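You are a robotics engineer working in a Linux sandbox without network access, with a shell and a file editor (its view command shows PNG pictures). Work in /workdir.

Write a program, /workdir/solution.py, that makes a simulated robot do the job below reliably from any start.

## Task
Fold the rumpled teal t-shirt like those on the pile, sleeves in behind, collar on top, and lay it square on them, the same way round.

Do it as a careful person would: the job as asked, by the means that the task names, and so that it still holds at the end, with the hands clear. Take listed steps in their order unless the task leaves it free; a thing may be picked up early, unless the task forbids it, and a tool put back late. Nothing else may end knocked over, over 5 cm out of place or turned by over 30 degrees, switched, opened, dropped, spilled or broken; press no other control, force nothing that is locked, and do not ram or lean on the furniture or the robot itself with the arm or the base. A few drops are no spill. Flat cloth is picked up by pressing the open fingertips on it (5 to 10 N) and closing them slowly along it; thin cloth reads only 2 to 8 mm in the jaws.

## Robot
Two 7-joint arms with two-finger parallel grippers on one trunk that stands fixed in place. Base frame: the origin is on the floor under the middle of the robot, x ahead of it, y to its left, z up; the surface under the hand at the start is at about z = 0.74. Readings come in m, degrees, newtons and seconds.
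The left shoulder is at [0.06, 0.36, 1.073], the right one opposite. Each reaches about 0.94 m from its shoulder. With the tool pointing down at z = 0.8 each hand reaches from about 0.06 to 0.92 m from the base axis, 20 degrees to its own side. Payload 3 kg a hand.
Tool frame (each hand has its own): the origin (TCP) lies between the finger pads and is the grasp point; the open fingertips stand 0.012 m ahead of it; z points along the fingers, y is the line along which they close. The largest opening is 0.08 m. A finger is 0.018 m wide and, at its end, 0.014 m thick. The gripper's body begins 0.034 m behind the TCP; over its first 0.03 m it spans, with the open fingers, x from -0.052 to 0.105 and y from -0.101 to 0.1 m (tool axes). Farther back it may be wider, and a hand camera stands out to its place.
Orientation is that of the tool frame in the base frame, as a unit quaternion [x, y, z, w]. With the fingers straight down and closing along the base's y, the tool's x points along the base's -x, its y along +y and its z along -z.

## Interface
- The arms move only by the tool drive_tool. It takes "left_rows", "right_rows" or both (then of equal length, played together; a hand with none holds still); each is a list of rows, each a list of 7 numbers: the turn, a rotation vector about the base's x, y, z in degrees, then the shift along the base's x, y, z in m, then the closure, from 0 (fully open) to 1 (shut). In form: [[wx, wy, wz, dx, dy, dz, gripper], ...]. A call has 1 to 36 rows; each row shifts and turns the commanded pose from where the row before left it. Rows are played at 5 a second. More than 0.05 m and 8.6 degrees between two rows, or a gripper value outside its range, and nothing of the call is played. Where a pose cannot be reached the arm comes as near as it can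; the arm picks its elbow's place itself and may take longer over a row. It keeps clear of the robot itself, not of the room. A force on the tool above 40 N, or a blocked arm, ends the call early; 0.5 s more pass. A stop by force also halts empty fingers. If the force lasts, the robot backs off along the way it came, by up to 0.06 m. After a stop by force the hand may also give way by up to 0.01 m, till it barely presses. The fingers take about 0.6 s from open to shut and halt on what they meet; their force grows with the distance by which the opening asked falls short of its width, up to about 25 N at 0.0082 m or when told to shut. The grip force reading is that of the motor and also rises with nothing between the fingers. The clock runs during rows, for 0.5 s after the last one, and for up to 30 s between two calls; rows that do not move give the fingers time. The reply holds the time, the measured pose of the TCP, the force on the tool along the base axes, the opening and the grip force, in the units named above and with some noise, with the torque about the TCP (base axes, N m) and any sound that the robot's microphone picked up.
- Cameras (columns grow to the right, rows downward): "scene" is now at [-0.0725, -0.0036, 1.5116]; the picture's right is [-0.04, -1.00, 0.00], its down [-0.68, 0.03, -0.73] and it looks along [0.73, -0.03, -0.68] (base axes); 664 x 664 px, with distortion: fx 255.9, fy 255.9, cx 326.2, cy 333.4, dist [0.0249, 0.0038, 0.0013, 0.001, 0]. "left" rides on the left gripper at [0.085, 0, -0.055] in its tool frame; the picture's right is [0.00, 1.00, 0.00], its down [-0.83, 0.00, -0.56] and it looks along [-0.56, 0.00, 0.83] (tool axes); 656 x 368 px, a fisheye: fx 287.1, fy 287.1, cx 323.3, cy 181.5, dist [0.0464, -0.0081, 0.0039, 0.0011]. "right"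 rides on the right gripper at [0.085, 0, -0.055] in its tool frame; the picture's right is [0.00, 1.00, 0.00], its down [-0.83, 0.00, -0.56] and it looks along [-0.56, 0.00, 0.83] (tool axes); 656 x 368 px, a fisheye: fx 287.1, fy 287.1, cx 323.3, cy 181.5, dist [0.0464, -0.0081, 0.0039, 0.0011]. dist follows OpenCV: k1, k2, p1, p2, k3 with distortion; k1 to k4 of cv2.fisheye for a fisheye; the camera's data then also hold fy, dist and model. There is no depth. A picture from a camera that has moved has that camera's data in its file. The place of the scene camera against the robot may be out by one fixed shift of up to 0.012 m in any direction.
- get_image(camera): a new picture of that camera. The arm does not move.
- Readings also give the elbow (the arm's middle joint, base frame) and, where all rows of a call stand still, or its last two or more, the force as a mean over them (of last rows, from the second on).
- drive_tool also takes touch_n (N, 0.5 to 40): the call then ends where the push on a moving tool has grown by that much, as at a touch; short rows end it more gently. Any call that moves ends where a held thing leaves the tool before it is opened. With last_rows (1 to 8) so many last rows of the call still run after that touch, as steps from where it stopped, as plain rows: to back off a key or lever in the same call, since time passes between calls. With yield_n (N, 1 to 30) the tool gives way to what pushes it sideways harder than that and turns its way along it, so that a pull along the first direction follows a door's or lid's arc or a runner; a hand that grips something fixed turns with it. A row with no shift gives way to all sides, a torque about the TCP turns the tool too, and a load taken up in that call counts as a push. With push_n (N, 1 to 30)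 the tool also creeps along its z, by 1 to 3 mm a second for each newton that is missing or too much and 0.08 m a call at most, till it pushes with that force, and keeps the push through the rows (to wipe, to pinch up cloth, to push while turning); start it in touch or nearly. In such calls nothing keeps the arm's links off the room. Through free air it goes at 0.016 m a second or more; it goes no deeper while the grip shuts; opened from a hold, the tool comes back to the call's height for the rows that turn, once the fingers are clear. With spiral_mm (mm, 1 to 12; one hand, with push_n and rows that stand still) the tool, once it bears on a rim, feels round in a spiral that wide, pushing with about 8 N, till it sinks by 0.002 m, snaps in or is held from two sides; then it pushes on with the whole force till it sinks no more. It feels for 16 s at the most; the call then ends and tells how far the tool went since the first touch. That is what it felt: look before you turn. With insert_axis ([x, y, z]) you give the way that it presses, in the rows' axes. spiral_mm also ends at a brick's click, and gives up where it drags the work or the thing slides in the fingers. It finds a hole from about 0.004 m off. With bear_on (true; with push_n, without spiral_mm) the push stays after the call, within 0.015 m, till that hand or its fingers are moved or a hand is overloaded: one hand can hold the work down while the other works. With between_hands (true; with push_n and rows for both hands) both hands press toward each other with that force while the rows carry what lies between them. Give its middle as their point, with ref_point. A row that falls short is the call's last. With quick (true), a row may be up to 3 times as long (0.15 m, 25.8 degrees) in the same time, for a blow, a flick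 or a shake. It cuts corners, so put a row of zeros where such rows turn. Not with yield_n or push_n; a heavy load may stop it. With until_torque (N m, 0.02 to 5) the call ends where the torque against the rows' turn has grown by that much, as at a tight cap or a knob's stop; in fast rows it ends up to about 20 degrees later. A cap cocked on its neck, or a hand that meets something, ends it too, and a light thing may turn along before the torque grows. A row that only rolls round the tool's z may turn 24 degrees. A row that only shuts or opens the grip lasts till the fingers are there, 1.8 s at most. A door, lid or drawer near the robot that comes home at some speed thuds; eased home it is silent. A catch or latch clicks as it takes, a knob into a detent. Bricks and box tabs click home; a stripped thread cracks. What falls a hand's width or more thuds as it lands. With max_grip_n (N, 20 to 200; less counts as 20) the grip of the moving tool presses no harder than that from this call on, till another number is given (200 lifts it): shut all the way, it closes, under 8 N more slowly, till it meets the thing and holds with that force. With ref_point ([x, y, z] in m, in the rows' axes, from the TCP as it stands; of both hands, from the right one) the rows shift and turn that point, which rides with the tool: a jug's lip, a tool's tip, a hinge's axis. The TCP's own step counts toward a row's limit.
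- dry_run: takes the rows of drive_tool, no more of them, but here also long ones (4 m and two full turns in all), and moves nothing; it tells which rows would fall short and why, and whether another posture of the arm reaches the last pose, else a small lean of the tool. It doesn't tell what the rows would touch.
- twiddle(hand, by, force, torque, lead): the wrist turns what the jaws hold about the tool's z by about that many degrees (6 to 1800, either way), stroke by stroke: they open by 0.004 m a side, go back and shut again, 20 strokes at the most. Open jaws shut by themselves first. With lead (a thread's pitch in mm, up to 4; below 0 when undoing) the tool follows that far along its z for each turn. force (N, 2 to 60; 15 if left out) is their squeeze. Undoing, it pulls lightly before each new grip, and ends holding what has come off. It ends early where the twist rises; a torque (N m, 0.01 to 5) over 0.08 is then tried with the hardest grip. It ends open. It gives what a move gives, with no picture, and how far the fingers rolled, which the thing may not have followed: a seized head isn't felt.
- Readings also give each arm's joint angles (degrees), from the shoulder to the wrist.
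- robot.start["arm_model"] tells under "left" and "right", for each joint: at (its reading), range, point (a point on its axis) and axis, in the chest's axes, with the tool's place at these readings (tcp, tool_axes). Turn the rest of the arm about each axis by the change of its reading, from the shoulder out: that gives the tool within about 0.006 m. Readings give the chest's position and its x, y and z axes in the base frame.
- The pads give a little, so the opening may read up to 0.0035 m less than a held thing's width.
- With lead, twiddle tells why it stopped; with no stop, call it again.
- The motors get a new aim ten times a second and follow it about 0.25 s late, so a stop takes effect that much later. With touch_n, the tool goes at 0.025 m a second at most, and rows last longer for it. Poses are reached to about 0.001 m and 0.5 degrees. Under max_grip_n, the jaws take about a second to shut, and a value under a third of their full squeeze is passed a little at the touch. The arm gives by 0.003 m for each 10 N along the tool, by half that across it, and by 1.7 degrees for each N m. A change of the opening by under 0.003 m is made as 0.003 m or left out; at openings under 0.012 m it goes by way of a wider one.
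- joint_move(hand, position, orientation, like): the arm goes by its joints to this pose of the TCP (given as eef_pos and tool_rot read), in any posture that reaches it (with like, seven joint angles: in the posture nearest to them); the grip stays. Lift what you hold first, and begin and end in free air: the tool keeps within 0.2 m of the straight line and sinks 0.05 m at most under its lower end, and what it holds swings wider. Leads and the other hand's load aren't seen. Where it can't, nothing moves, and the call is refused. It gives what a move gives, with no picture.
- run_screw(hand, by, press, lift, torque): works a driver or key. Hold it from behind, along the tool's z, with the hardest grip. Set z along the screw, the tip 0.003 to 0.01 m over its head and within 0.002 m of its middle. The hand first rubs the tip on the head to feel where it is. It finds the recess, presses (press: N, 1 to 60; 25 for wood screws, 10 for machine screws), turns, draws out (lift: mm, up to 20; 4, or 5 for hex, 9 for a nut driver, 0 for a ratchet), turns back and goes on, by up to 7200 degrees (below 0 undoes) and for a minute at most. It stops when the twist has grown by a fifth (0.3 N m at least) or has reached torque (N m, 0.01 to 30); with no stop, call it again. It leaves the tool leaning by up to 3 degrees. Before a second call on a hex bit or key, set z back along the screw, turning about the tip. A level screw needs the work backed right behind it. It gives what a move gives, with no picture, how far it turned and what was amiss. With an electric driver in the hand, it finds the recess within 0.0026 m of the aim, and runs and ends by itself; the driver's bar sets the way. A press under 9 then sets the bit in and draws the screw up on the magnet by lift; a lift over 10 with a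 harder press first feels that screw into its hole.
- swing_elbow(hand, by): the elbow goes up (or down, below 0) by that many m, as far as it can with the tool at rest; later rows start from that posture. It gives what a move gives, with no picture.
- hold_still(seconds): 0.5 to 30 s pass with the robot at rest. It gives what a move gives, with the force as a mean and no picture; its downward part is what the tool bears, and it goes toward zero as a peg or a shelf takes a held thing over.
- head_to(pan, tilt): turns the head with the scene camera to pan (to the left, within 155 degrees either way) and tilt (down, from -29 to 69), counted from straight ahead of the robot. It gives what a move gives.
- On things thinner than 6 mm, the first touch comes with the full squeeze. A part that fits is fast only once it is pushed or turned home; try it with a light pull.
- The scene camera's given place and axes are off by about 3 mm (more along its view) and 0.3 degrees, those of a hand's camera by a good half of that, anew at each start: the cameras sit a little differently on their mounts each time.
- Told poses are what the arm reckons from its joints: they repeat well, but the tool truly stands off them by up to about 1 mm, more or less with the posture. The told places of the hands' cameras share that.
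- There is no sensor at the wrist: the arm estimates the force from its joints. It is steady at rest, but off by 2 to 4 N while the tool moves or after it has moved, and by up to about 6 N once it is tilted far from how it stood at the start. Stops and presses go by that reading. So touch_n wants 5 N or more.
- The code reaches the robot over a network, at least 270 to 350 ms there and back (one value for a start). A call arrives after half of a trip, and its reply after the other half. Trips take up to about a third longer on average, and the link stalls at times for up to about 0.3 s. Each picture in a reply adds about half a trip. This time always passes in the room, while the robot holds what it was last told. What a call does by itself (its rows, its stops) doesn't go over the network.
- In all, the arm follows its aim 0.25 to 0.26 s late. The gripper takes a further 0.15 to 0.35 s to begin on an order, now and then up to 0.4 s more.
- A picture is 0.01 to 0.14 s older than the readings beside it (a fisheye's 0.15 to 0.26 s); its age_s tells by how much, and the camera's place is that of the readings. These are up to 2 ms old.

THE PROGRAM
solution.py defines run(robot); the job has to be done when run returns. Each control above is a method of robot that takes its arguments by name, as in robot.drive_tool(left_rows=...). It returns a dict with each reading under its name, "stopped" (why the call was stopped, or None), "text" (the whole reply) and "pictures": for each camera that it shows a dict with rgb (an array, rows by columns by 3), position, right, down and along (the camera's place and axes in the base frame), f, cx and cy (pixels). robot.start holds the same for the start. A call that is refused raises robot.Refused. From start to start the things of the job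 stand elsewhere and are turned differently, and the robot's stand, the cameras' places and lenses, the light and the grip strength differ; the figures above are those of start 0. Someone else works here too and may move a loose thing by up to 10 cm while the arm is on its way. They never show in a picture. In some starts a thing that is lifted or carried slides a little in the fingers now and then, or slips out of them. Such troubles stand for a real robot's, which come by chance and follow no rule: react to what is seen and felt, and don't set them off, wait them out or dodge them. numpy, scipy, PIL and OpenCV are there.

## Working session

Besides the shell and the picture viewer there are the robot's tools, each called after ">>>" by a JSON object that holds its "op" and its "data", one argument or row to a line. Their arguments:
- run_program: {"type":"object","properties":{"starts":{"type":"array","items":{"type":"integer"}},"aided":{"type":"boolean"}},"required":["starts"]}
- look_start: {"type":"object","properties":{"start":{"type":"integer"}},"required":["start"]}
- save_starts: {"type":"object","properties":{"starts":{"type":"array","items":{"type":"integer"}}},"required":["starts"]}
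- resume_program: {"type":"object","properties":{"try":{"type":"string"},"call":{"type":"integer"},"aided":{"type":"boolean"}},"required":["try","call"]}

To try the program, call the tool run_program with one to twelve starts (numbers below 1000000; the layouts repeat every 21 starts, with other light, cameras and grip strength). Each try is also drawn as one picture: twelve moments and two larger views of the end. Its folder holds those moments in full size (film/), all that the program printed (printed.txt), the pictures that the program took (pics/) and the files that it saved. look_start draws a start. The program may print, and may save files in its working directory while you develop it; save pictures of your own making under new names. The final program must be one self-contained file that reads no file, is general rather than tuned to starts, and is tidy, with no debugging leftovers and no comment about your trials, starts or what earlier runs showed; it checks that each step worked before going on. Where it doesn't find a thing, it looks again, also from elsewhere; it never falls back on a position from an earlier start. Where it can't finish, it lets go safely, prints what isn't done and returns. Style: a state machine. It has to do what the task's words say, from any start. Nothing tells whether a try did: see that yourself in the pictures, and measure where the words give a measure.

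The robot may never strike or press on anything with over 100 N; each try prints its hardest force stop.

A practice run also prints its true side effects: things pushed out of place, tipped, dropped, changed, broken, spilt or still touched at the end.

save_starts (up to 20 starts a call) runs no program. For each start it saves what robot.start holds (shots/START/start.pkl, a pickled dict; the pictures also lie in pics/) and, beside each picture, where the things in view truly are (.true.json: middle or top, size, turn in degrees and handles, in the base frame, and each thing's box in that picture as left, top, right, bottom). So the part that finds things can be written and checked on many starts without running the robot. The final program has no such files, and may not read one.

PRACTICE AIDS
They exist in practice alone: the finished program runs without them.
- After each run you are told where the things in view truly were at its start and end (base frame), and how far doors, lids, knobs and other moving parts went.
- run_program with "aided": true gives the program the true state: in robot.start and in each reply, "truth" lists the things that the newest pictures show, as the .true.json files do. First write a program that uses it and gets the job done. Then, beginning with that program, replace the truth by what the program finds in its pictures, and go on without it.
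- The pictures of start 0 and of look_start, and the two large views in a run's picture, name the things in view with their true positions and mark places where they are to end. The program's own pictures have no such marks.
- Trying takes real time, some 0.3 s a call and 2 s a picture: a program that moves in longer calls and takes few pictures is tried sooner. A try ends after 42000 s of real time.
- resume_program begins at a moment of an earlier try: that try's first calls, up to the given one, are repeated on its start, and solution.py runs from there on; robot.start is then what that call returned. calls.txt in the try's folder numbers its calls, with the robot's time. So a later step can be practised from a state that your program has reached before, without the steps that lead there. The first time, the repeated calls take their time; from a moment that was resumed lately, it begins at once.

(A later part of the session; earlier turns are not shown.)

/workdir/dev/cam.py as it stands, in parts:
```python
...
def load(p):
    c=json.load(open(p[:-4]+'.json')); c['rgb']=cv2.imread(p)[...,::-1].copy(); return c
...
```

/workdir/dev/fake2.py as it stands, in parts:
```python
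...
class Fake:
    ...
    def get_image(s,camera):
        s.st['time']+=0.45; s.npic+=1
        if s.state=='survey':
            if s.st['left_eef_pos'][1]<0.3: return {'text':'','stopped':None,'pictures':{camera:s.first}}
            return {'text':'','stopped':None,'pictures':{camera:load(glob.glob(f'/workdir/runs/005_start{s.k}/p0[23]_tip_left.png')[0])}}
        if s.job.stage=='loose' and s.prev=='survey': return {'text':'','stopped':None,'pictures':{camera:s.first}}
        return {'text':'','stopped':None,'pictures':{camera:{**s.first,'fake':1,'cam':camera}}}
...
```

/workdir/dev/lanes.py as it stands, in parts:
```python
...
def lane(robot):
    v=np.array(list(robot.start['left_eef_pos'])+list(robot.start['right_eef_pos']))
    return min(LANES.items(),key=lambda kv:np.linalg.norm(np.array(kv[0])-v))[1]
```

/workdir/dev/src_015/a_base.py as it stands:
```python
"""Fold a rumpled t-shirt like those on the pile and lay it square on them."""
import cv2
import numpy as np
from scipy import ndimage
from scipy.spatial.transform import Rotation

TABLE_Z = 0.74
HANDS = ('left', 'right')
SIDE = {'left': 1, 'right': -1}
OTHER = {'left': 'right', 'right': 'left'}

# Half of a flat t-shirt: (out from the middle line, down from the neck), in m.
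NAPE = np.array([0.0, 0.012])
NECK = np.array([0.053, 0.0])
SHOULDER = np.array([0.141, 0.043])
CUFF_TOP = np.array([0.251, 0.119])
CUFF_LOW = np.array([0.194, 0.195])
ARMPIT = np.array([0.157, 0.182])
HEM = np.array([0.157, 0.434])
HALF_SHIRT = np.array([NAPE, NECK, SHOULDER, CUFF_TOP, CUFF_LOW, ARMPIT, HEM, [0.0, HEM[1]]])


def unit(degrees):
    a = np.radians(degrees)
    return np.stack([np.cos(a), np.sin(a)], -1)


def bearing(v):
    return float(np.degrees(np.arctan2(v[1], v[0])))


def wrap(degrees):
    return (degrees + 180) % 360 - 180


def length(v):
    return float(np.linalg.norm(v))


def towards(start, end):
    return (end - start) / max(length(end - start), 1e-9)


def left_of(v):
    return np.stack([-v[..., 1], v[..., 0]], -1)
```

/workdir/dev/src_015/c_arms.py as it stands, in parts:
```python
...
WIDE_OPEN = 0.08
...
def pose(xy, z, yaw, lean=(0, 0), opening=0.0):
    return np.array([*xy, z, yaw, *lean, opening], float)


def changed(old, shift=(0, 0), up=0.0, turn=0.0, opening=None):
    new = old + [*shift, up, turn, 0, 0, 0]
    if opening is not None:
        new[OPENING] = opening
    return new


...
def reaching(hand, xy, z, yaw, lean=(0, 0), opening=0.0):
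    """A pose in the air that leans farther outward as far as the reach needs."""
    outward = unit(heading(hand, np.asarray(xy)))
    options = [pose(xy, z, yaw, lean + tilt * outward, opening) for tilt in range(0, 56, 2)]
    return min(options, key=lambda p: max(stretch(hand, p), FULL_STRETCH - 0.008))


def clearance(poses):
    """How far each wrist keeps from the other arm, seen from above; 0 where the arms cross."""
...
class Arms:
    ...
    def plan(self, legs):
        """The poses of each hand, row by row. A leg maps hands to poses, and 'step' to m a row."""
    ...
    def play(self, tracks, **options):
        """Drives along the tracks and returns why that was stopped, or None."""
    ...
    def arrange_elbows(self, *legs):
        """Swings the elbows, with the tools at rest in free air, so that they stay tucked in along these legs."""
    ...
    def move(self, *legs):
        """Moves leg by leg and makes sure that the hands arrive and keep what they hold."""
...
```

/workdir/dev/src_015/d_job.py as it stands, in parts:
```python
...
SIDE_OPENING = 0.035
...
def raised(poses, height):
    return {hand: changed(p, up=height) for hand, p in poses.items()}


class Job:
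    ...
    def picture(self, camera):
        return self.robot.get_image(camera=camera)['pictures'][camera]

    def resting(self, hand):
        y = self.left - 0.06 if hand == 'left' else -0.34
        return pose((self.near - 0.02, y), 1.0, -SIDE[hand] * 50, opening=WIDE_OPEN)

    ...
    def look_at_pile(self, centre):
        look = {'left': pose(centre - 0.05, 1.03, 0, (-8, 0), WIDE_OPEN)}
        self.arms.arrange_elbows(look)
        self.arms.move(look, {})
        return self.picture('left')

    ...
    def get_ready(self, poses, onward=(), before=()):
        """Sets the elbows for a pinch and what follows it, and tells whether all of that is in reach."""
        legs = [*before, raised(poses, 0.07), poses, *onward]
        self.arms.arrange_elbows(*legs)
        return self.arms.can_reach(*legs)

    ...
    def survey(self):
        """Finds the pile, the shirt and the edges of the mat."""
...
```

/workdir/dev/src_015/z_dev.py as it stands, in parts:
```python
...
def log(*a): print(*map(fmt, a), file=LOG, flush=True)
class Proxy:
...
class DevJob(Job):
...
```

View /workdir/dev/o.png

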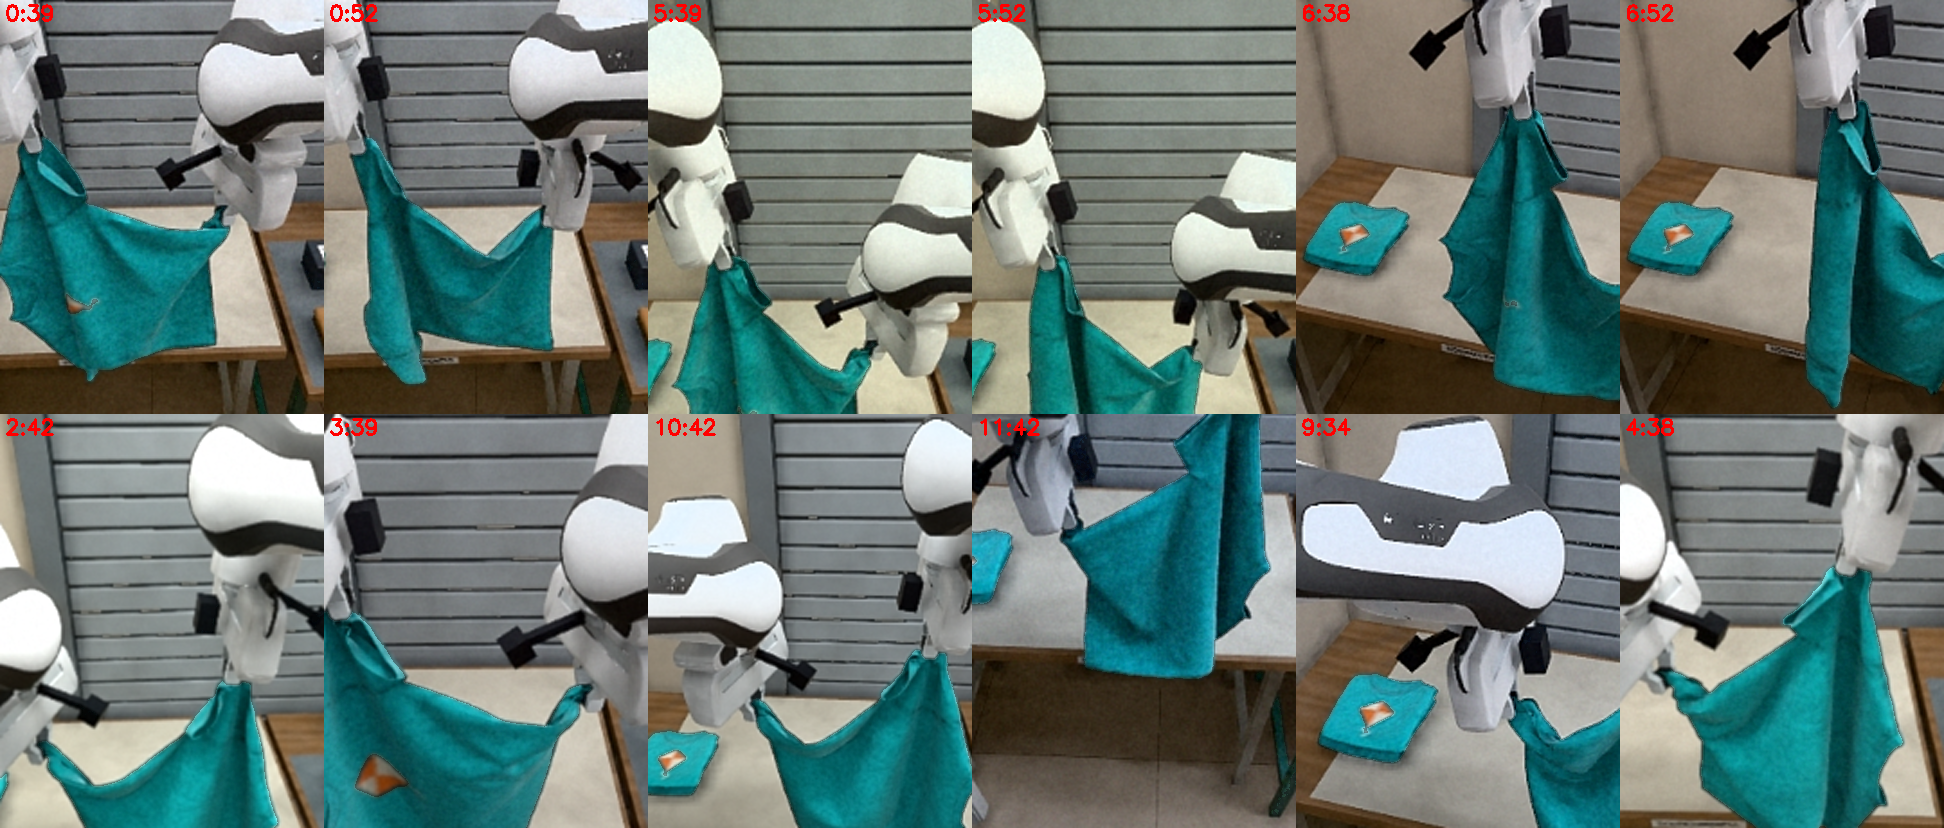

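```bash
cd /workdir/dev; sed -n '/def fold_in_half/,/def packet_is_neat/p' src_014/d_job.py; grep -h -E "^(try|sides|face up)" ../runs/015_start{0,5,6,2,3,4,8,11}/log.txt | cut -c1-200
```

```text
    def fold_in_half(self):
        """Carries the hem over to the collar."""
        box, inset = self.box, 0.016
        far = box.across * np.sign(box.across[0])
        fold = box.foot + (box.length - self.pile.length + 0.004) * box.axis
        points, places = {}, {}
        for hand in HANDS:
            outward = SIDE[hand] * far - box.axis
            corner = self.shirt.corner(box.foot + SIDE[hand] * far * box.widths[0] / 2, outward / np.sqrt(2))
            points[hand] = corner - inset * outward
            travel = 2 * (fold - points[hand]) @ box.axis - 0.015
            places[hand] = arch(points[hand], points[hand] + travel * box.axis, 0.76, 0.788, 0.4 * travel)
            self.note(hand, 'point', points[hand], 'travel', travel)
        for yaws in ((-85, 40), (-70, 40), (-85, 55), (-55, 40), (-100, 40), (-70, 25), (-40, 40), (-55, 25), (-115, 40)):
            yaws = dict(zip(HANDS, yaws))
            poses = {hand: pose(points[hand], TOUCH_Z, yaw, 19 * unit(yaw), SIDE_OPENING) for hand, yaw in yaws.items()}
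            leans = {'left': 19 * unit(yaws['left']), 'right': 30 * unit(yaws['right'])}
            legs = [{hand: self.above_pile(reaching(hand, *places[hand][i], yaws[hand], leans[hand])) for hand in HANDS}
                    | {'step': step} for i, step in enumerate((0.025, 0.04, 0.04, 0.03))]
            self.note('try', yaws, [stretch(hand, p) for hand, p in poses.items()])
            if all(map(self.clear_of_pile, poses.values())) and self.get_ready(poses, legs):
                self.grab(poses)
                self.arms.move(*legs)
                self.note('halved')
                self.arms.move(*self.arms.releasing({hand: legs[-1][hand] for hand in HANDS}, shift=0.006 * box.axis))
                self.stage = 'packet'
                return self.inspect
        return self.choose

    def packet_is_neat(self):
sides ()
sides (([0.584,-0.096] [0.854,-0.252]))
try -4.214 left [0.597,-0.083,0.755,-47.435,12.852,-13.994,0.035] [0.848,-0.233,0.755,-47.435,6.764,-7.365,0.035] 0.2237
face up True yaws {'left': -90, 'right': -70} sleeve left
sides (([0.556,0.145] [0.708,-0.168]))
try -73.83 left [0.574,0.146,0.755,-77.687,0.0,-0.0,0.035] [0.716,-0.15,0.755,102.313,-0.0,0.0,0.035] 0.325
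face up False yaws {'left': -90, 'right': 90} sleeve left
sides (([0.552,0.151] [0.672,-0.168]))
try [0.57,0.152,0.755,-83.46,0.0,-0.0,0.035] [0.683,-0.152,0.755,96.54,-0.0,0.0,0.035] 0.3236
sides ()
sides (([0.561,-0.098] [0.844,-0.25]))
try -2.497 left [0.574,-0.085,0.755,-44.294,13.6,-13.268,0.035] [0.837,-0.231,0.755,-44.294,7.158,-6.983,0.035] 0.2218
face up True yaws {'left': -90, 'right': -70} sleeve left
sides (([0.519,0.157] [0.652,-0.154]))
try -74.51 left [0.537,0.158,0.755,-82.046,0.0,-0.0,0.035] [0.664,-0.138,0.755,97.954,-0.0,0.0,0.035] 0.3212
face up False yaws {'left': -90, 'right': 90} sleeve left
sides (([0.509,0.146] [0.632,-0.17]))
try [0.527,0.147,0.755,-82.876,0.0,-0.0,0.035] [0.643,-0.153,0.755,97.124,-0.0,0.0,0.035] 0.3223
sides ()
sides (([0.572,-0.082] [0.872,-0.23]))
try 14.85 left [0.584,-0.069,0.755,-41.807,14.162,-12.666,0.035] [0.865,-0.211,0.755,-26.807,16.958,-8.569,0.035] 0.216
face up True yaws {'left': -90, 'right': -70} sleeve left
sides (([0.545,0.172] [0.662,-0.146]))
try -75.72 left [0.568,0.172,0.755,-84.489,0.0,-0.0,0.035] [0.674,-0.13,0.755,95.511,-0.0,0.0,0.035] 0.3197
face up False yaws {'left': -90, 'right': 90} sleeve left
sides (([0.556,0.172] [0.654,-0.15]))
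try -77.09 left [0.574,0.172,0.755,-87.036,0.0,-0.0,0.035] [0.667,-0.135,0.755,92.964,-0.0,0.0,0.035] 0.3204
face up True yaws {'left': -90, 'right': 90} sleeve left
sides (([0.549,0.172] [0.664,-0.158]))
sides ()
sides (([0.562,0.136] [0.85,0.302]))
try 12.87 right [0.841,0.284,0.755,60.705,4.893,8.721,0.035] [0.575,0.123,0.755,45.705,13.269,13.599,0.035] 0.2174
face up False yaws {'left': 70, 'right': 90} sleeve right
sides ()
sides (([0.648,-0.179] [0.612,0.116]))
sides ()
sides (([0.557,-0.061] [0.85,-0.214]))
try -3.295 left [0.57,-0.048,0.755,-42.915,13.915,-12.937,0.035] [0.84,-0.197,0.755,-42.915,7.324,-6.809,0.035] 0.2359
face up True yaws {'left': -90, 'right': -70} sleeve left
sides ()
sides ()
sides ()
sides (([0.578,0.16] [0.85,0.302]))
try 16.25 right [0.847,0.282,0.755,44.466,7.137,7.005,0.035] [0.591,0.147,0.755,44.466,13.56,13.309,0.035] 0.1935
face up False yaws {'left': 70, 'right': 90} sleeve right
sides (([0.54,-0.052] [0.718,0.246]))
try -69.41 right [0.725,0.227,0.755,-109.238,-0.0,-0.0,0.035] [0.558,-0.053,0.755,70.762,0.0,0.0,0.035] 0.3076
face up True yaws {'left': -90, 'right': 90} sleeve right
sides ()
sides (([0.598,0.164] [0.886,0.302]))
sides ()
sides (([0.572,0.114] [0.842,0.276]))
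try -5.62 right [0.838,0.256,0.755,47.802,6.717,7.408,0.035] [0.586,0.101,0.755,47.802,12.762,14.076,0.035] 0.2223
face up False yaws {'left': 70, 'right': 90} sleeve right
sides (([0.533,-0.078] [0.73,0.152]))
try -46.79 right [0.733,0.132,0.755,-118.488,-0.0,-0.0,0.035] [0.551,-0.08,0.755,61.512,0.0,0.0,0.035] 0.2596
face up True yaws {'left': -90, 'right': 90} sleeve right
sides (([0.561,-0.033] [0.71,0.236]))
sides ()
sides (([0.593,0.138] [0.888,0.284]))
try 55.83 right [0.882,0.265,0.755,-33.236,15.892,-10.414,0.035] [0.606,0.125,0.755,41.764,7.459,6.661,0.035] 0.2187
face up False yaws {'left': -90, 'right': 90} sleeve right
sides (([0.558,-0.11] [0.698,0.214]))
try [0.707,0.196,0.755,-101.411,-0.0,-0.0,0.035] [0.576,-0.11,0.755,78.589,0.0,0.0,0.035] 0.3286
sides ()
```

View /workdir/start0/pics/000_scene.png

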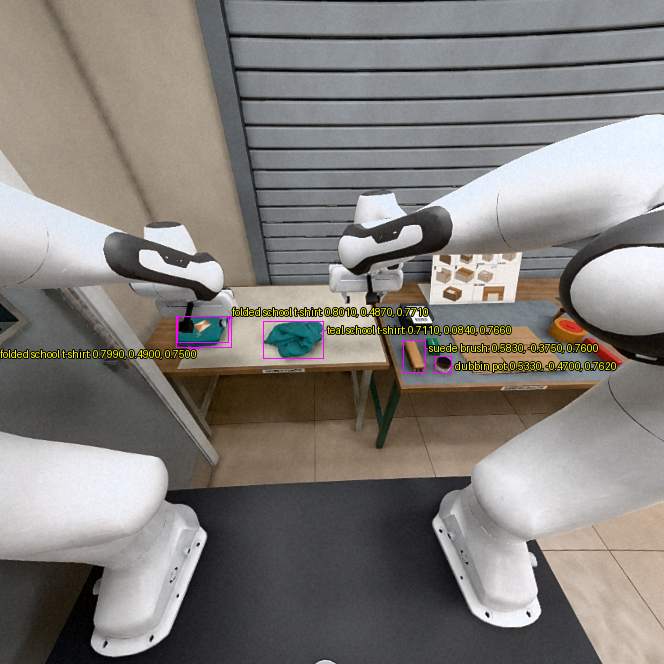

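```bash
cd /workdir/dev
cat > e8.py <<'E'

def truth(R):
    t = R.get('truth') or []; t = t['things'] if isinstance(t, dict) else t
    return [(o['centre'], o.get('yaw_deg', o.get('turn'))) for o in t if 'folded' in o['name']] or [list(o.keys()) for o in t[:1]]
def look(job, xy, tag):
    job.robot.tag = tag
    job.look_at_pile(np.array(xy))
    R = job.robot.get_image(camera='left'); log(tag, [o for o in (R['truth']['things'] if isinstance(R['truth'], dict) else R['truth']) if 'folded' in o['name']])
def test_pile(job, k):
    arms, pile = job.arms, job.pile
    home = pile.centre.copy()
    heap = [o for o in (job.robot.start['truth']['things'] if isinstance(job.robot.start['truth'], dict) else job.robot.start['truth']) if 'teal' in o['name']][0]
    ymax = max(c[1] for c in heap['corners'])
    goal = np.array([0.70, max(0.16, ymax + 0.16)]); d = goal - home
    d[0] = max(d[0], 0.3 * d[1]); goal = home + d
    log('goal', home, goal)
    if k in (0, 5):
        p = pose(home - [0.02, 0], job.pile_top + 0.03, -90, (6, 0), WIDE_OPEN) if k == 0 else pose(home, job.pile_top + 0.03, -90, (0, 0), WIDE_OPEN)
        arms.arrange_elbows({'left': p}); arms.move({'left': changed(p, up=0.05)}, {'left': p})
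        arms.play(arms.plan([{'left': changed(p, up=-0.03), 'step': 0.005}]), touch_n=8)
        p = arms.aim['left']
        arms.move({'left': changed(p, d), 'step': 0.02}, {'left': changed(p, d, up=0.05)})
    else:
        out = 8 if k % 2 else 0
        def at(c, gap, z): return reaching('left', c + (pile.width / 2 + gap) * pile.across, z, -90, (0, out), WIDE_OPEN)
        legs = [{'left': at(home, 0.025, 0.85)}, {'left': at(home, 0.025, 0.759), 'step': 0.025}, {'left': at(home, 0.008, 0.759), 'step': 0.01},
                {'left': at(goal, 0.008, 0.759), 'step': 0.02}, {'left': at(goal, 0.025, 0.759), 'step': 0.01}, {'left': at(goal, 0.025, 0.85)}]
        arms.elbow_limit['left'] -= 0.1
        arms.arrange_elbows(*legs)
        arms.elbow_limit['left'] += 0.1
        log('lean', legs[1]['left'])
        arms.move(*legs[:2]); job.robot.tag = 'side'; job.picture('scene'); arms.move(*legs[2:4]); arms.move(*legs[4:])
    look(job, goal, 'fetched')
    def at(c, gap, z): return pose(c - (pile.width / 2 + gap) * pile.across, z, -90, 40 * pile.across, WIDE_OPEN)
    legs = [{'left': at(goal, 0.035, 0.86)}, {'left': at(goal, 0.035, 0.758), 'step': 0.025}, {'left': at(goal, 0.014, 0.758), 'step': 0.01},
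            {'left': at(home, 0.014, 0.758), 'step': 0.02}, {'left': at(home, 0.035, 0.758), 'step': 0.01}, {'left': at(home, 0.035, 0.86)}]
    arms.arrange_elbows(*legs)
    arms.move(*legs[:2]); job.robot.tag = 'back'; job.picture('scene'); arms.move(*legs[2:4]); arms.move(*legs[4:])
    look(job, home, 'returned')
def test_inline(job, k):
    arms = job.arms
    far = HANDS[k % 2]; near = OTHER[far]; s = SIDE[far]; lean = (22, 35, 30)[k // 2 % 3]
    y = 0.07 if far == 'left' else 0.0
    x0 = job.near + 0.035; z = 0.84
    mid0 = np.array([x0 + 0.07, y]); mid1 = np.array([0.80, 0.15])
    def pair(mid, z, turn, splay, ahead=0):
        line = unit(s * turn)
        return {far: reaching(far, mid + 0.07 * line, z, -s * (180 - turn), -splay[0] * line + (ahead, 0), SIDE_OPENING),
                near: reaching(near, mid - 0.07 * line, z, s * turn, splay[1] * line + (ahead, 0), SIDE_OPENING)}
    grip = pair(mid0, z, 0, (10, lean))
    log('grip', far, grip[far], grip[near], clearance(grip))
    arms.move({h: job.resting(h) for h in HANDS})
    legs = [grip, pair(mid0 + [0, 0.1 * s], 0.98, 20, (12, lean)), pair(mid0 + [0.03, 0.08], 1.03, 90, (22, 22)), pair(mid1, 1.04, 90, (22, 22), 25),
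            pair(np.array([0.6, 0.15]), 0.84, 90, (22, 22), 20)]
    log('ready', job.get_ready(grip, legs[1:]))
    arms.move(raised(grip, 0.07), grip); job.robot.tag = 'inline'; job.picture('scene')
    log('joints', arms.reading['left_joint angles'], arms.reading['right_joint angles'])
    for leg in legs[1:]:
        arms.move(leg)
    job.picture('scene')
    arms.move({h: job.resting(h) for h in HANDS})
def run(robot):
    k = lane(robot); job = DevJob(Proxy(robot))
    job.survey()
    for test in (test_inline, test_pile):
        try: test(job, k)
        except Exception: log(traceback.format_exc()[-400:]); job.arms.play(job.arms.plan([raised(job.arms.aim, 0.1), {h: job.resting(h) for h in HANDS}]))
E
cat src/a_base.py src/b_vision.py src/c_arms.py src/d_job.py src/z_dev.py lanes.py vary.py e8.py > ../solution.py; python3 -c "
import json;d=json.load(open('/workdir/runs/015_start0/p005_survey_left.json'));print(d['truth'])"
```

```text
[{'name': 'teal school t-shirt', 'centre': [0.711, 0.084, 0.766], 'corners': [[0.635, 0.018, 0.771], [0.792, -0.024, 0.747], [0.764, 0.185, 0.748], [0.608, 0.139, 0.745]], 'top_z': 0.813, 'own_corners': [[0.727, 0.074, 0.741], [0.704, 0.137, 0.741], [0.689, 0.176, 0.745], [0.763, 0.0, 0.741]], 'lies_open': 0.24, 'neck': [0.731, 0.197, 0.741]}, {'name': 'folded school t-shirt', 'centre': [0.801, 0.487, 0.771], 'size': [0.189, 0.229, 0.021], 'yaw': -89.0, 'tilt': 0, 'foot_top_z': [0.761, 0.782]}, {'name': 'folded school t-shirt', 'centre': [0.799, 0.49, 0.75], 'size': [0.189, 0.229, 0.021], 'yaw': -91.0, 'tilt': 0, 'foot_top_z': [0.738, 0.762]}]
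```

>>> {"op": "run_program", "data": {
  "starts": [0,2,5,7,9,10,11],
  "aided": true
}}

```text
start 0: the program ran to its end; ended at 62 s after 30 calls; force stops 0; side effects: none; picture: runs/016_start0/film.png
truly, at the start (base frame, m): teal school t-shirt middle [0.711, 0.084, 0.766], its own corners (two of the hem, then the upper outer ends) [[0.727, 0.074, 0.741], [0.704, 0.137, 0.741], [0.689, 0.176, 0.745], [0.763, 0.0, 0.741]], the middle of its top edge [0.731, 0.197, 0.741], 24% lying open; suede brush middle [0.583, -0.375, 0.76], turned 0.0 degrees; folded school t-shirt middle [0.801, 0.487, 0.771], turned -89.0 degrees; folded school t-shirt middle [0.799, 0.49, 0.75], turned -91.0 degrees; dubbin pot middle [0.533, -0.47, 0.762], turned -80.0 degrees
truly, at the end (base frame, m): teal school t-shirt middle [0.711, 0.085, 0.764], its own corners (two of the hem, then the upper outer ends) [[0.727, 0.074, 0.741], [0.704, 0.137, 0.741], [0.688, 0.177, 0.746], [0.763, 0.0, 0.741]], the middle of its top edge [0.733, 0.208, 0.742], 25% lying open; suede brush middle [0.583, -0.375, 0.76], turned 0.0 degrees; folded school t-shirt middle [0.802, 0.495, 0.771], turned -78.0 degrees; dubbin pot middle [0.533, -0.47, 0.762], turned -80.0 degrees; folded school t-shirt middle [0.798, 0.496, 0.75], turned -83.0 degrees; bootlace box middle [0.633, -0.47, 0.755], turned -5.0 degrees; label feeder middle [0.794, -0.44, 0.777], turned -90.0 degrees; small brown carton left bottom flap middle [0.541, -0.645, 0.748], turned to 0.0 degrees (shut 90.0, open 0.0); small brown carton left wall middle [0.623, -0.645, 0.748], turned to 2.0 degrees (shut 90.0, open 0.0); small brown carton left top flap middle [0.705, -0.645, 0.748], turned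 to 0.0 degrees (shut 90.0, open 0.0); small brown carton front bottom flap middle [0.537, -0.68, 0.742], turned to 0.0 degrees (shut 90.0, open 0.0); small brown carton middle [0.623, -0.68, 0.742], turned -90.0 degrees
truly, parts that move: small brown carton left bottom flap turns from 90 (shut) to 0 (open) degrees: 0 at the start, 0 to 0 on the way, 0 at the end; small brown carton left wall turns from 90 (shut) to 0 (open) degrees: 2 at the start, 2 to 2 on the way, 2 at the end; small brown carton front bottom flap turns from 90 (shut) to 0 (open) degrees: 0 at the start, 0 to 0 on the way, 0 at the end; small brown carton left top flap turns from 90 (shut) to 0 (open) degrees: 0 at the start, 0 to 0 on the way, 0 at the end

start 2: the program ran to its end; ended at 39 s after 18 calls; force stops 0; side effects: none; picture: runs/016_start2/film.png
truly, at the start (base frame, m): teal school t-shirt middle [0.709, -0.014, 0.766], its own corners (two of the hem, then the upper outer ends) [[0.724, -0.025, 0.741], [0.707, 0.04, 0.741], [0.695, 0.08, 0.745], [0.753, -0.102, 0.741]], the middle of its top edge [0.739, 0.097, 0.741], 24% lying open; suede brush middle [0.533, -0.425, 0.76], turned 0.0 degrees; folded school t-shirt middle [0.751, 0.437, 0.771], turned -89.0 degrees; label feeder middle [0.744, -0.49, 0.777], turned -90.0 degrees; folded school t-shirt middle [0.749, 0.44, 0.75], turned -91.0 degrees; bootlace box middle [0.583, -0.52, 0.755], turned -5.0 degrees
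truly, at the end (base frame, m): teal school t-shirt middle [0.709, -0.014, 0.766], its own corners (two of the hem, then the upper outer ends) [[0.724, -0.025, 0.741], [0.707, 0.04, 0.741], [0.695, 0.08, 0.745], [0.753, -0.102, 0.741]], the middle of its top edge [0.739, 0.097, 0.741], 24% lying open; suede brush middle [0.533, -0.425, 0.76], turned 0.0 degrees; dubbin pot middle [0.483, -0.52, 0.762], turned -80.0 degrees; bootlace box middle [0.583, -0.52, 0.755], turned -5.0 degrees; label feeder middle [0.744, -0.49, 0.777], turned -90.0 degrees; folded school t-shirt middle [0.751, 0.437, 0.771], turned -89.0 degrees; folded school t-shirt middle [0.749, 0.44, 0.75], turned -91.0 degrees; small brown carton left bottom flap middle [0.49, -0.695, 0.748], turned to 0.0 degrees (shut 90.0, open 0.0); small brown carton left wall middle [0.573, -0.695, 0.748], turned to 2.0 degrees (shut 90.0, open 0.0)
truly, parts that move: small brown carton left bottom flap turns from 90 (shut) to 0 (open) degrees: 0 at the start, 0 to 0 on the way, 0 at the end; small brown carton left wall turns from 90 (shut) to 0 (open) degrees: 2 at the start, 2 to 2 on the way, 2 at the end

start 5: the program ran to its end; ended at 58 s after 26 calls; force stops 1, the hardest at 40 N; side effects: none; picture: runs/016_start5/film.png
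truly, at the start (base frame, m): teal school t-shirt middle [0.658, 0.116, 0.766], its own corners (two of the hem, then the upper outer ends) [[0.676, 0.11, 0.741], [0.64, 0.166, 0.741], [0.616, 0.201, 0.745], [0.727, 0.045, 0.741]], the middle of its top edge [0.653, 0.231, 0.741], 24% lying open; folded school t-shirt middle [0.751, 0.487, 0.771], turned -89.0 degrees; suede brush middle [0.533, -0.375, 0.76], turned 0.0 degrees; folded school t-shirt middle [0.749, 0.49, 0.75], turned -91.0 degrees; dubbin pot middle [0.483, -0.47, 0.762], turned -80.0 degrees; bootlace box middle [0.583, -0.47, 0.755], turned -5.0 degrees; label feeder middle [0.744, -0.44, 0.777], turned -90.0 degrees
truly, at the end (base frame, m): teal school t-shirt middle [0.658, 0.116, 0.766], its own corners (two of the hem, then the upper outer ends) [[0.676, 0.11, 0.741], [0.64, 0.166, 0.741], [0.616, 0.201, 0.745], [0.727, 0.045, 0.741]], the middle of its top edge [0.653, 0.231, 0.741], 24% lying open; suede brush middle [0.533, -0.375, 0.76], turned 0.0 degrees; dubbin pot middle [0.483, -0.47, 0.762], turned -80.0 degrees; bootlace box middle [0.583, -0.47, 0.755], turned -5.0 degrees; label feeder middle [0.744, -0.44, 0.777], turned -90.0 degrees; folded school t-shirt middle [0.74, 0.47, 0.771], turned -88.0 degrees; folded school t-shirt middle [0.741, 0.469, 0.75], turned -88.0 degrees; small brown carton left bottom flap middle [0.49, -0.645, 0.748], turned to 0.0 degrees (shut 90.0, open 0.0); small brown carton left wall middle [0.573, -0.645, 0.748], turned to 2.0 degrees (shut 90.0, open 0.0); small brown carton left top flap middle [0.655, -0.645, 0.748], turned to 0.0 degrees (shut 90.0, open 0.0); small brown carton front bottom flap middle [0.486, -0.68, 0.742], turned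 to 0.0 degrees (shut 90.0, open 0.0); small brown carton middle [0.573, -0.68, 0.742], turned -90.0 degrees
truly, parts that move: small brown carton left bottom flap turns from 90 (shut) to 0 (open) degrees: 0 at the start, 0 to 0 on the way, 0 at the end; small brown carton left wall turns from 90 (shut) to 0 (open) degrees: 2 at the start, 2 to 2 on the way, 2 at the end; small brown carton left top flap turns from 90 (shut) to 0 (open) degrees: 0 at the start, 0 to 0 on the way, 0 at the end; small brown carton front bottom flap turns from 90 (shut) to 0 (open) degrees: 0 at the start, 0 to 0 on the way, 0 at the end

start 7: the program ran to its end; ended at 45 s after 21 calls; force stops 0; side effects: school pile was pushed out of place; picture: runs/016_start7/film.png
truly, at the start (base frame, m): teal school t-shirt middle [0.712, -0.005, 0.766], its own corners (two of the hem, then the upper outer ends) [[0.73, -0.011, 0.741], [0.693, 0.045, 0.741], [0.669, 0.08, 0.745], [0.782, -0.075, 0.741]], the middle of its top edge [0.705, 0.11, 0.741], 24% lying open; suede brush middle [0.583, -0.425, 0.76], turned 0.0 degrees; folded school t-shirt middle [0.801, 0.437, 0.771], turned -89.0 degrees; dubbin pot middle [0.533, -0.52, 0.762], turned -80.0 degrees; bootlace box middle [0.633, -0.52, 0.755], turned -5.0 degrees; folded school t-shirt middle [0.799, 0.44, 0.75], turned -91.0 degrees; label feeder middle [0.794, -0.49, 0.777], turned -90.0 degrees
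truly, at the end (base frame, m): teal school t-shirt middle [0.712, -0.005, 0.766], its own corners (two of the hem, then the upper outer ends) [[0.73, -0.011, 0.741], [0.693, 0.045, 0.741], [0.669, 0.08, 0.745], [0.782, -0.075, 0.741]], the middle of its top edge [0.705, 0.11, 0.741], 24% lying open; folded school t-shirt middle [0.754, 0.259, 0.771], turned -91.0 degrees; folded school t-shirt middle [0.754, 0.261, 0.75], turned -93.0 degrees
truly, parts that move: small brown carton left bottom flap turns from 90 (shut) to 0 (open) degrees: 0 at the start, 0 to 0 on the way, 0 at the end; small brown carton left wall turns from 90 (shut) to 0 (open) degrees: 2 at the start, 2 to 2 on the way, 2 at the end

start 9: the program ran to its end; ended at 42 s after 19 calls; force stops 0; side effects: none; picture: runs/016_start9/film.png
truly, at the start (base frame, m): teal school t-shirt middle [0.655, 0.017, 0.766], its own corners (two of the hem, then the upper outer ends) [[0.673, 0.013, 0.741], [0.631, 0.065, 0.741], [0.604, 0.097, 0.745], [0.731, -0.046, 0.741]], the middle of its top edge [0.637, 0.131, 0.741], 24% lying open; folded school t-shirt middle [0.751, 0.437, 0.771], turned -89.0 degrees; suede brush middle [0.533, -0.425, 0.76], turned 0.0 degrees; folded school t-shirt middle [0.749, 0.44, 0.75], turned -91.0 degrees; dubbin pot middle [0.483, -0.52, 0.762], turned -80.0 degrees; bootlace box middle [0.583, -0.52, 0.755], turned -5.0 degrees
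truly, at the end (base frame, m): teal school t-shirt middle [0.655, 0.017, 0.766], its own corners (two of the hem, then the upper outer ends) [[0.673, 0.013, 0.741], [0.631, 0.065, 0.741], [0.604, 0.097, 0.745], [0.731, -0.046, 0.741]], the middle of its top edge [0.637, 0.131, 0.741], 24% lying open; suede brush middle [0.533, -0.425, 0.76], turned 0.0 degrees; dubbin pot middle [0.483, -0.52, 0.762], turned -80.0 degrees; bootlace box middle [0.583, -0.52, 0.755], turned -5.0 degrees; label feeder middle [0.744, -0.49, 0.777], turned -90.0 degrees; folded school t-shirt middle [0.751, 0.437, 0.771], turned -89.0 degrees; folded school t-shirt middle [0.749, 0.44, 0.75], turned -91.0 degrees; small brown carton left bottom flap middle [0.49, -0.695, 0.748], turned to 0.0 degrees (shut 90.0, open 0.0); small brown carton left wall middle [0.573, -0.695, 0.748], turned to 2.0 degrees (shut 90.0, open 0.0)
truly, parts that move: small brown carton left bottom flap turns from 90 (shut) to 0 (open) degrees: 0 at the start, 0 to 0 on the way, 0 at the end; small brown carton left wall turns from 90 (shut) to 0 (open) degrees: 2 at the start, 2 to 2 on the way, 2 at the end

start 10: the program ran to its end; ended at 38 s after 18 calls; force stops 0; side effects: none; picture: runs/016_start10/film.png
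truly, at the start (base frame, m): teal school t-shirt middle [0.711, -0.034, 0.766], its own corners (two of the hem, then the upper outer ends) [[0.726, -0.045, 0.741], [0.711, 0.02, 0.741], [0.7, 0.061, 0.745], [0.753, -0.123, 0.741]], the middle of its top edge [0.744, 0.076, 0.741], 24% lying open; suede brush middle [0.583, -0.425, 0.76], turned 0.0 degrees; label feeder middle [0.794, -0.49, 0.777], turned -90.0 degrees; bootlace box middle [0.633, -0.52, 0.755], turned -5.0 degrees; dubbin pot middle [0.533, -0.52, 0.762], turned -80.0 degrees
truly, at the end (base frame, m): teal school t-shirt middle [0.711, -0.034, 0.766], its own corners (two of the hem, then the upper outer ends) [[0.726, -0.045, 0.741], [0.711, 0.02, 0.741], [0.7, 0.061, 0.745], [0.753, -0.123, 0.741]], the middle of its top edge [0.744, 0.076, 0.741], 24% lying open; suede brush middle [0.583, -0.425, 0.76], turned 0.0 degrees; dubbin pot middle [0.533, -0.52, 0.762], turned -80.0 degrees; bootlace box middle [0.633, -0.52, 0.755], turned -5.0 degrees; label feeder middle [0.794, -0.49, 0.777], turned -90.0 degrees; folded school t-shirt middle [0.801, 0.437, 0.771], turned -89.0 degrees; folded school t-shirt middle [0.799, 0.44, 0.75], turned -91.0 degrees; small brown carton left bottom flap middle [0.54, -0.695, 0.748], turned to 0.0 degrees (shut 90.0, open 0.0); small brown carton left wall middle [0.623, -0.695, 0.748], turned to 2.0 degrees (shut 90.0, open 0.0)
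truly, parts that move: small brown carton left bottom flap turns from 90 (shut) to 0 (open) degrees: 0 at the start, 0 to 0 on the way, 0 at the end; small brown carton left wall turns from 90 (shut) to 0 (open) degrees: 2 at the start, 2 to 2 on the way, 2 at the end

start 11: the program ran to its end; ended at 62 s after 33 calls; force stops 0; side effects: none; picture: runs/016_start11/film.png
truly, at the start (base frame, m): teal school t-shirt middle [0.703, 0.033, 0.766], its own corners (two of the hem, then the upper outer ends) [[0.718, 0.022, 0.741], [0.703, 0.087, 0.741], [0.693, 0.128, 0.745], [0.744, -0.057, 0.741]], the middle of its top edge [0.737, 0.143, 0.741], 24% lying open; suede brush middle [0.583, -0.425, 0.76], turned 0.0 degrees; label feeder middle [0.794, -0.49, 0.777], turned -90.0 degrees; bootlace box middle [0.633, -0.52, 0.755], turned -5.0 degrees; dubbin pot middle [0.533, -0.52, 0.762], turned -80.0 degrees
truly, at the end (base frame, m): teal school t-shirt middle [0.726, 0.144, 0.758], its own corners (two of the hem, then the upper outer ends) [[0.731, 0.105, 0.741], [0.678, 0.15, 0.741], [0.666, 0.215, 0.741], [0.779, 0.061, 0.741]], the middle of its top edge [0.78, 0.304, 0.745], 30% lying open; suede brush middle [0.583, -0.425, 0.76], turned 0.0 degrees; folded school t-shirt middle [0.794, 0.437, 0.771], turned -86.0 degrees; folded school t-shirt middle [0.796, 0.443, 0.75], turned -88.0 degrees; dubbin pot middle [0.533, -0.52, 0.762], turned -80.0 degrees; bootlace box middle [0.633, -0.52, 0.755], turned -5.0 degrees; label feeder middle [0.794, -0.49, 0.777], turned -90.0 degrees; small brown carton left bottom flap middle [0.54, -0.695, 0.748], turned to 0.0 degrees (shut 90.0, open 0.0); small brown carton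 left wall middle [0.623, -0.695, 0.748], turned to 2.0 degrees (shut 90.0, open 0.0)
truly, parts that move: small brown carton left bottom flap turns from 90 (shut) to 0 (open) degrees: 0 at the start, 0 to 0 on the way, 0 at the end; small brown carton left wall turns from 90 (shut) to 0 (open) degrees: 2 at the start, 2 to 2 on the way, 2 at the end
```

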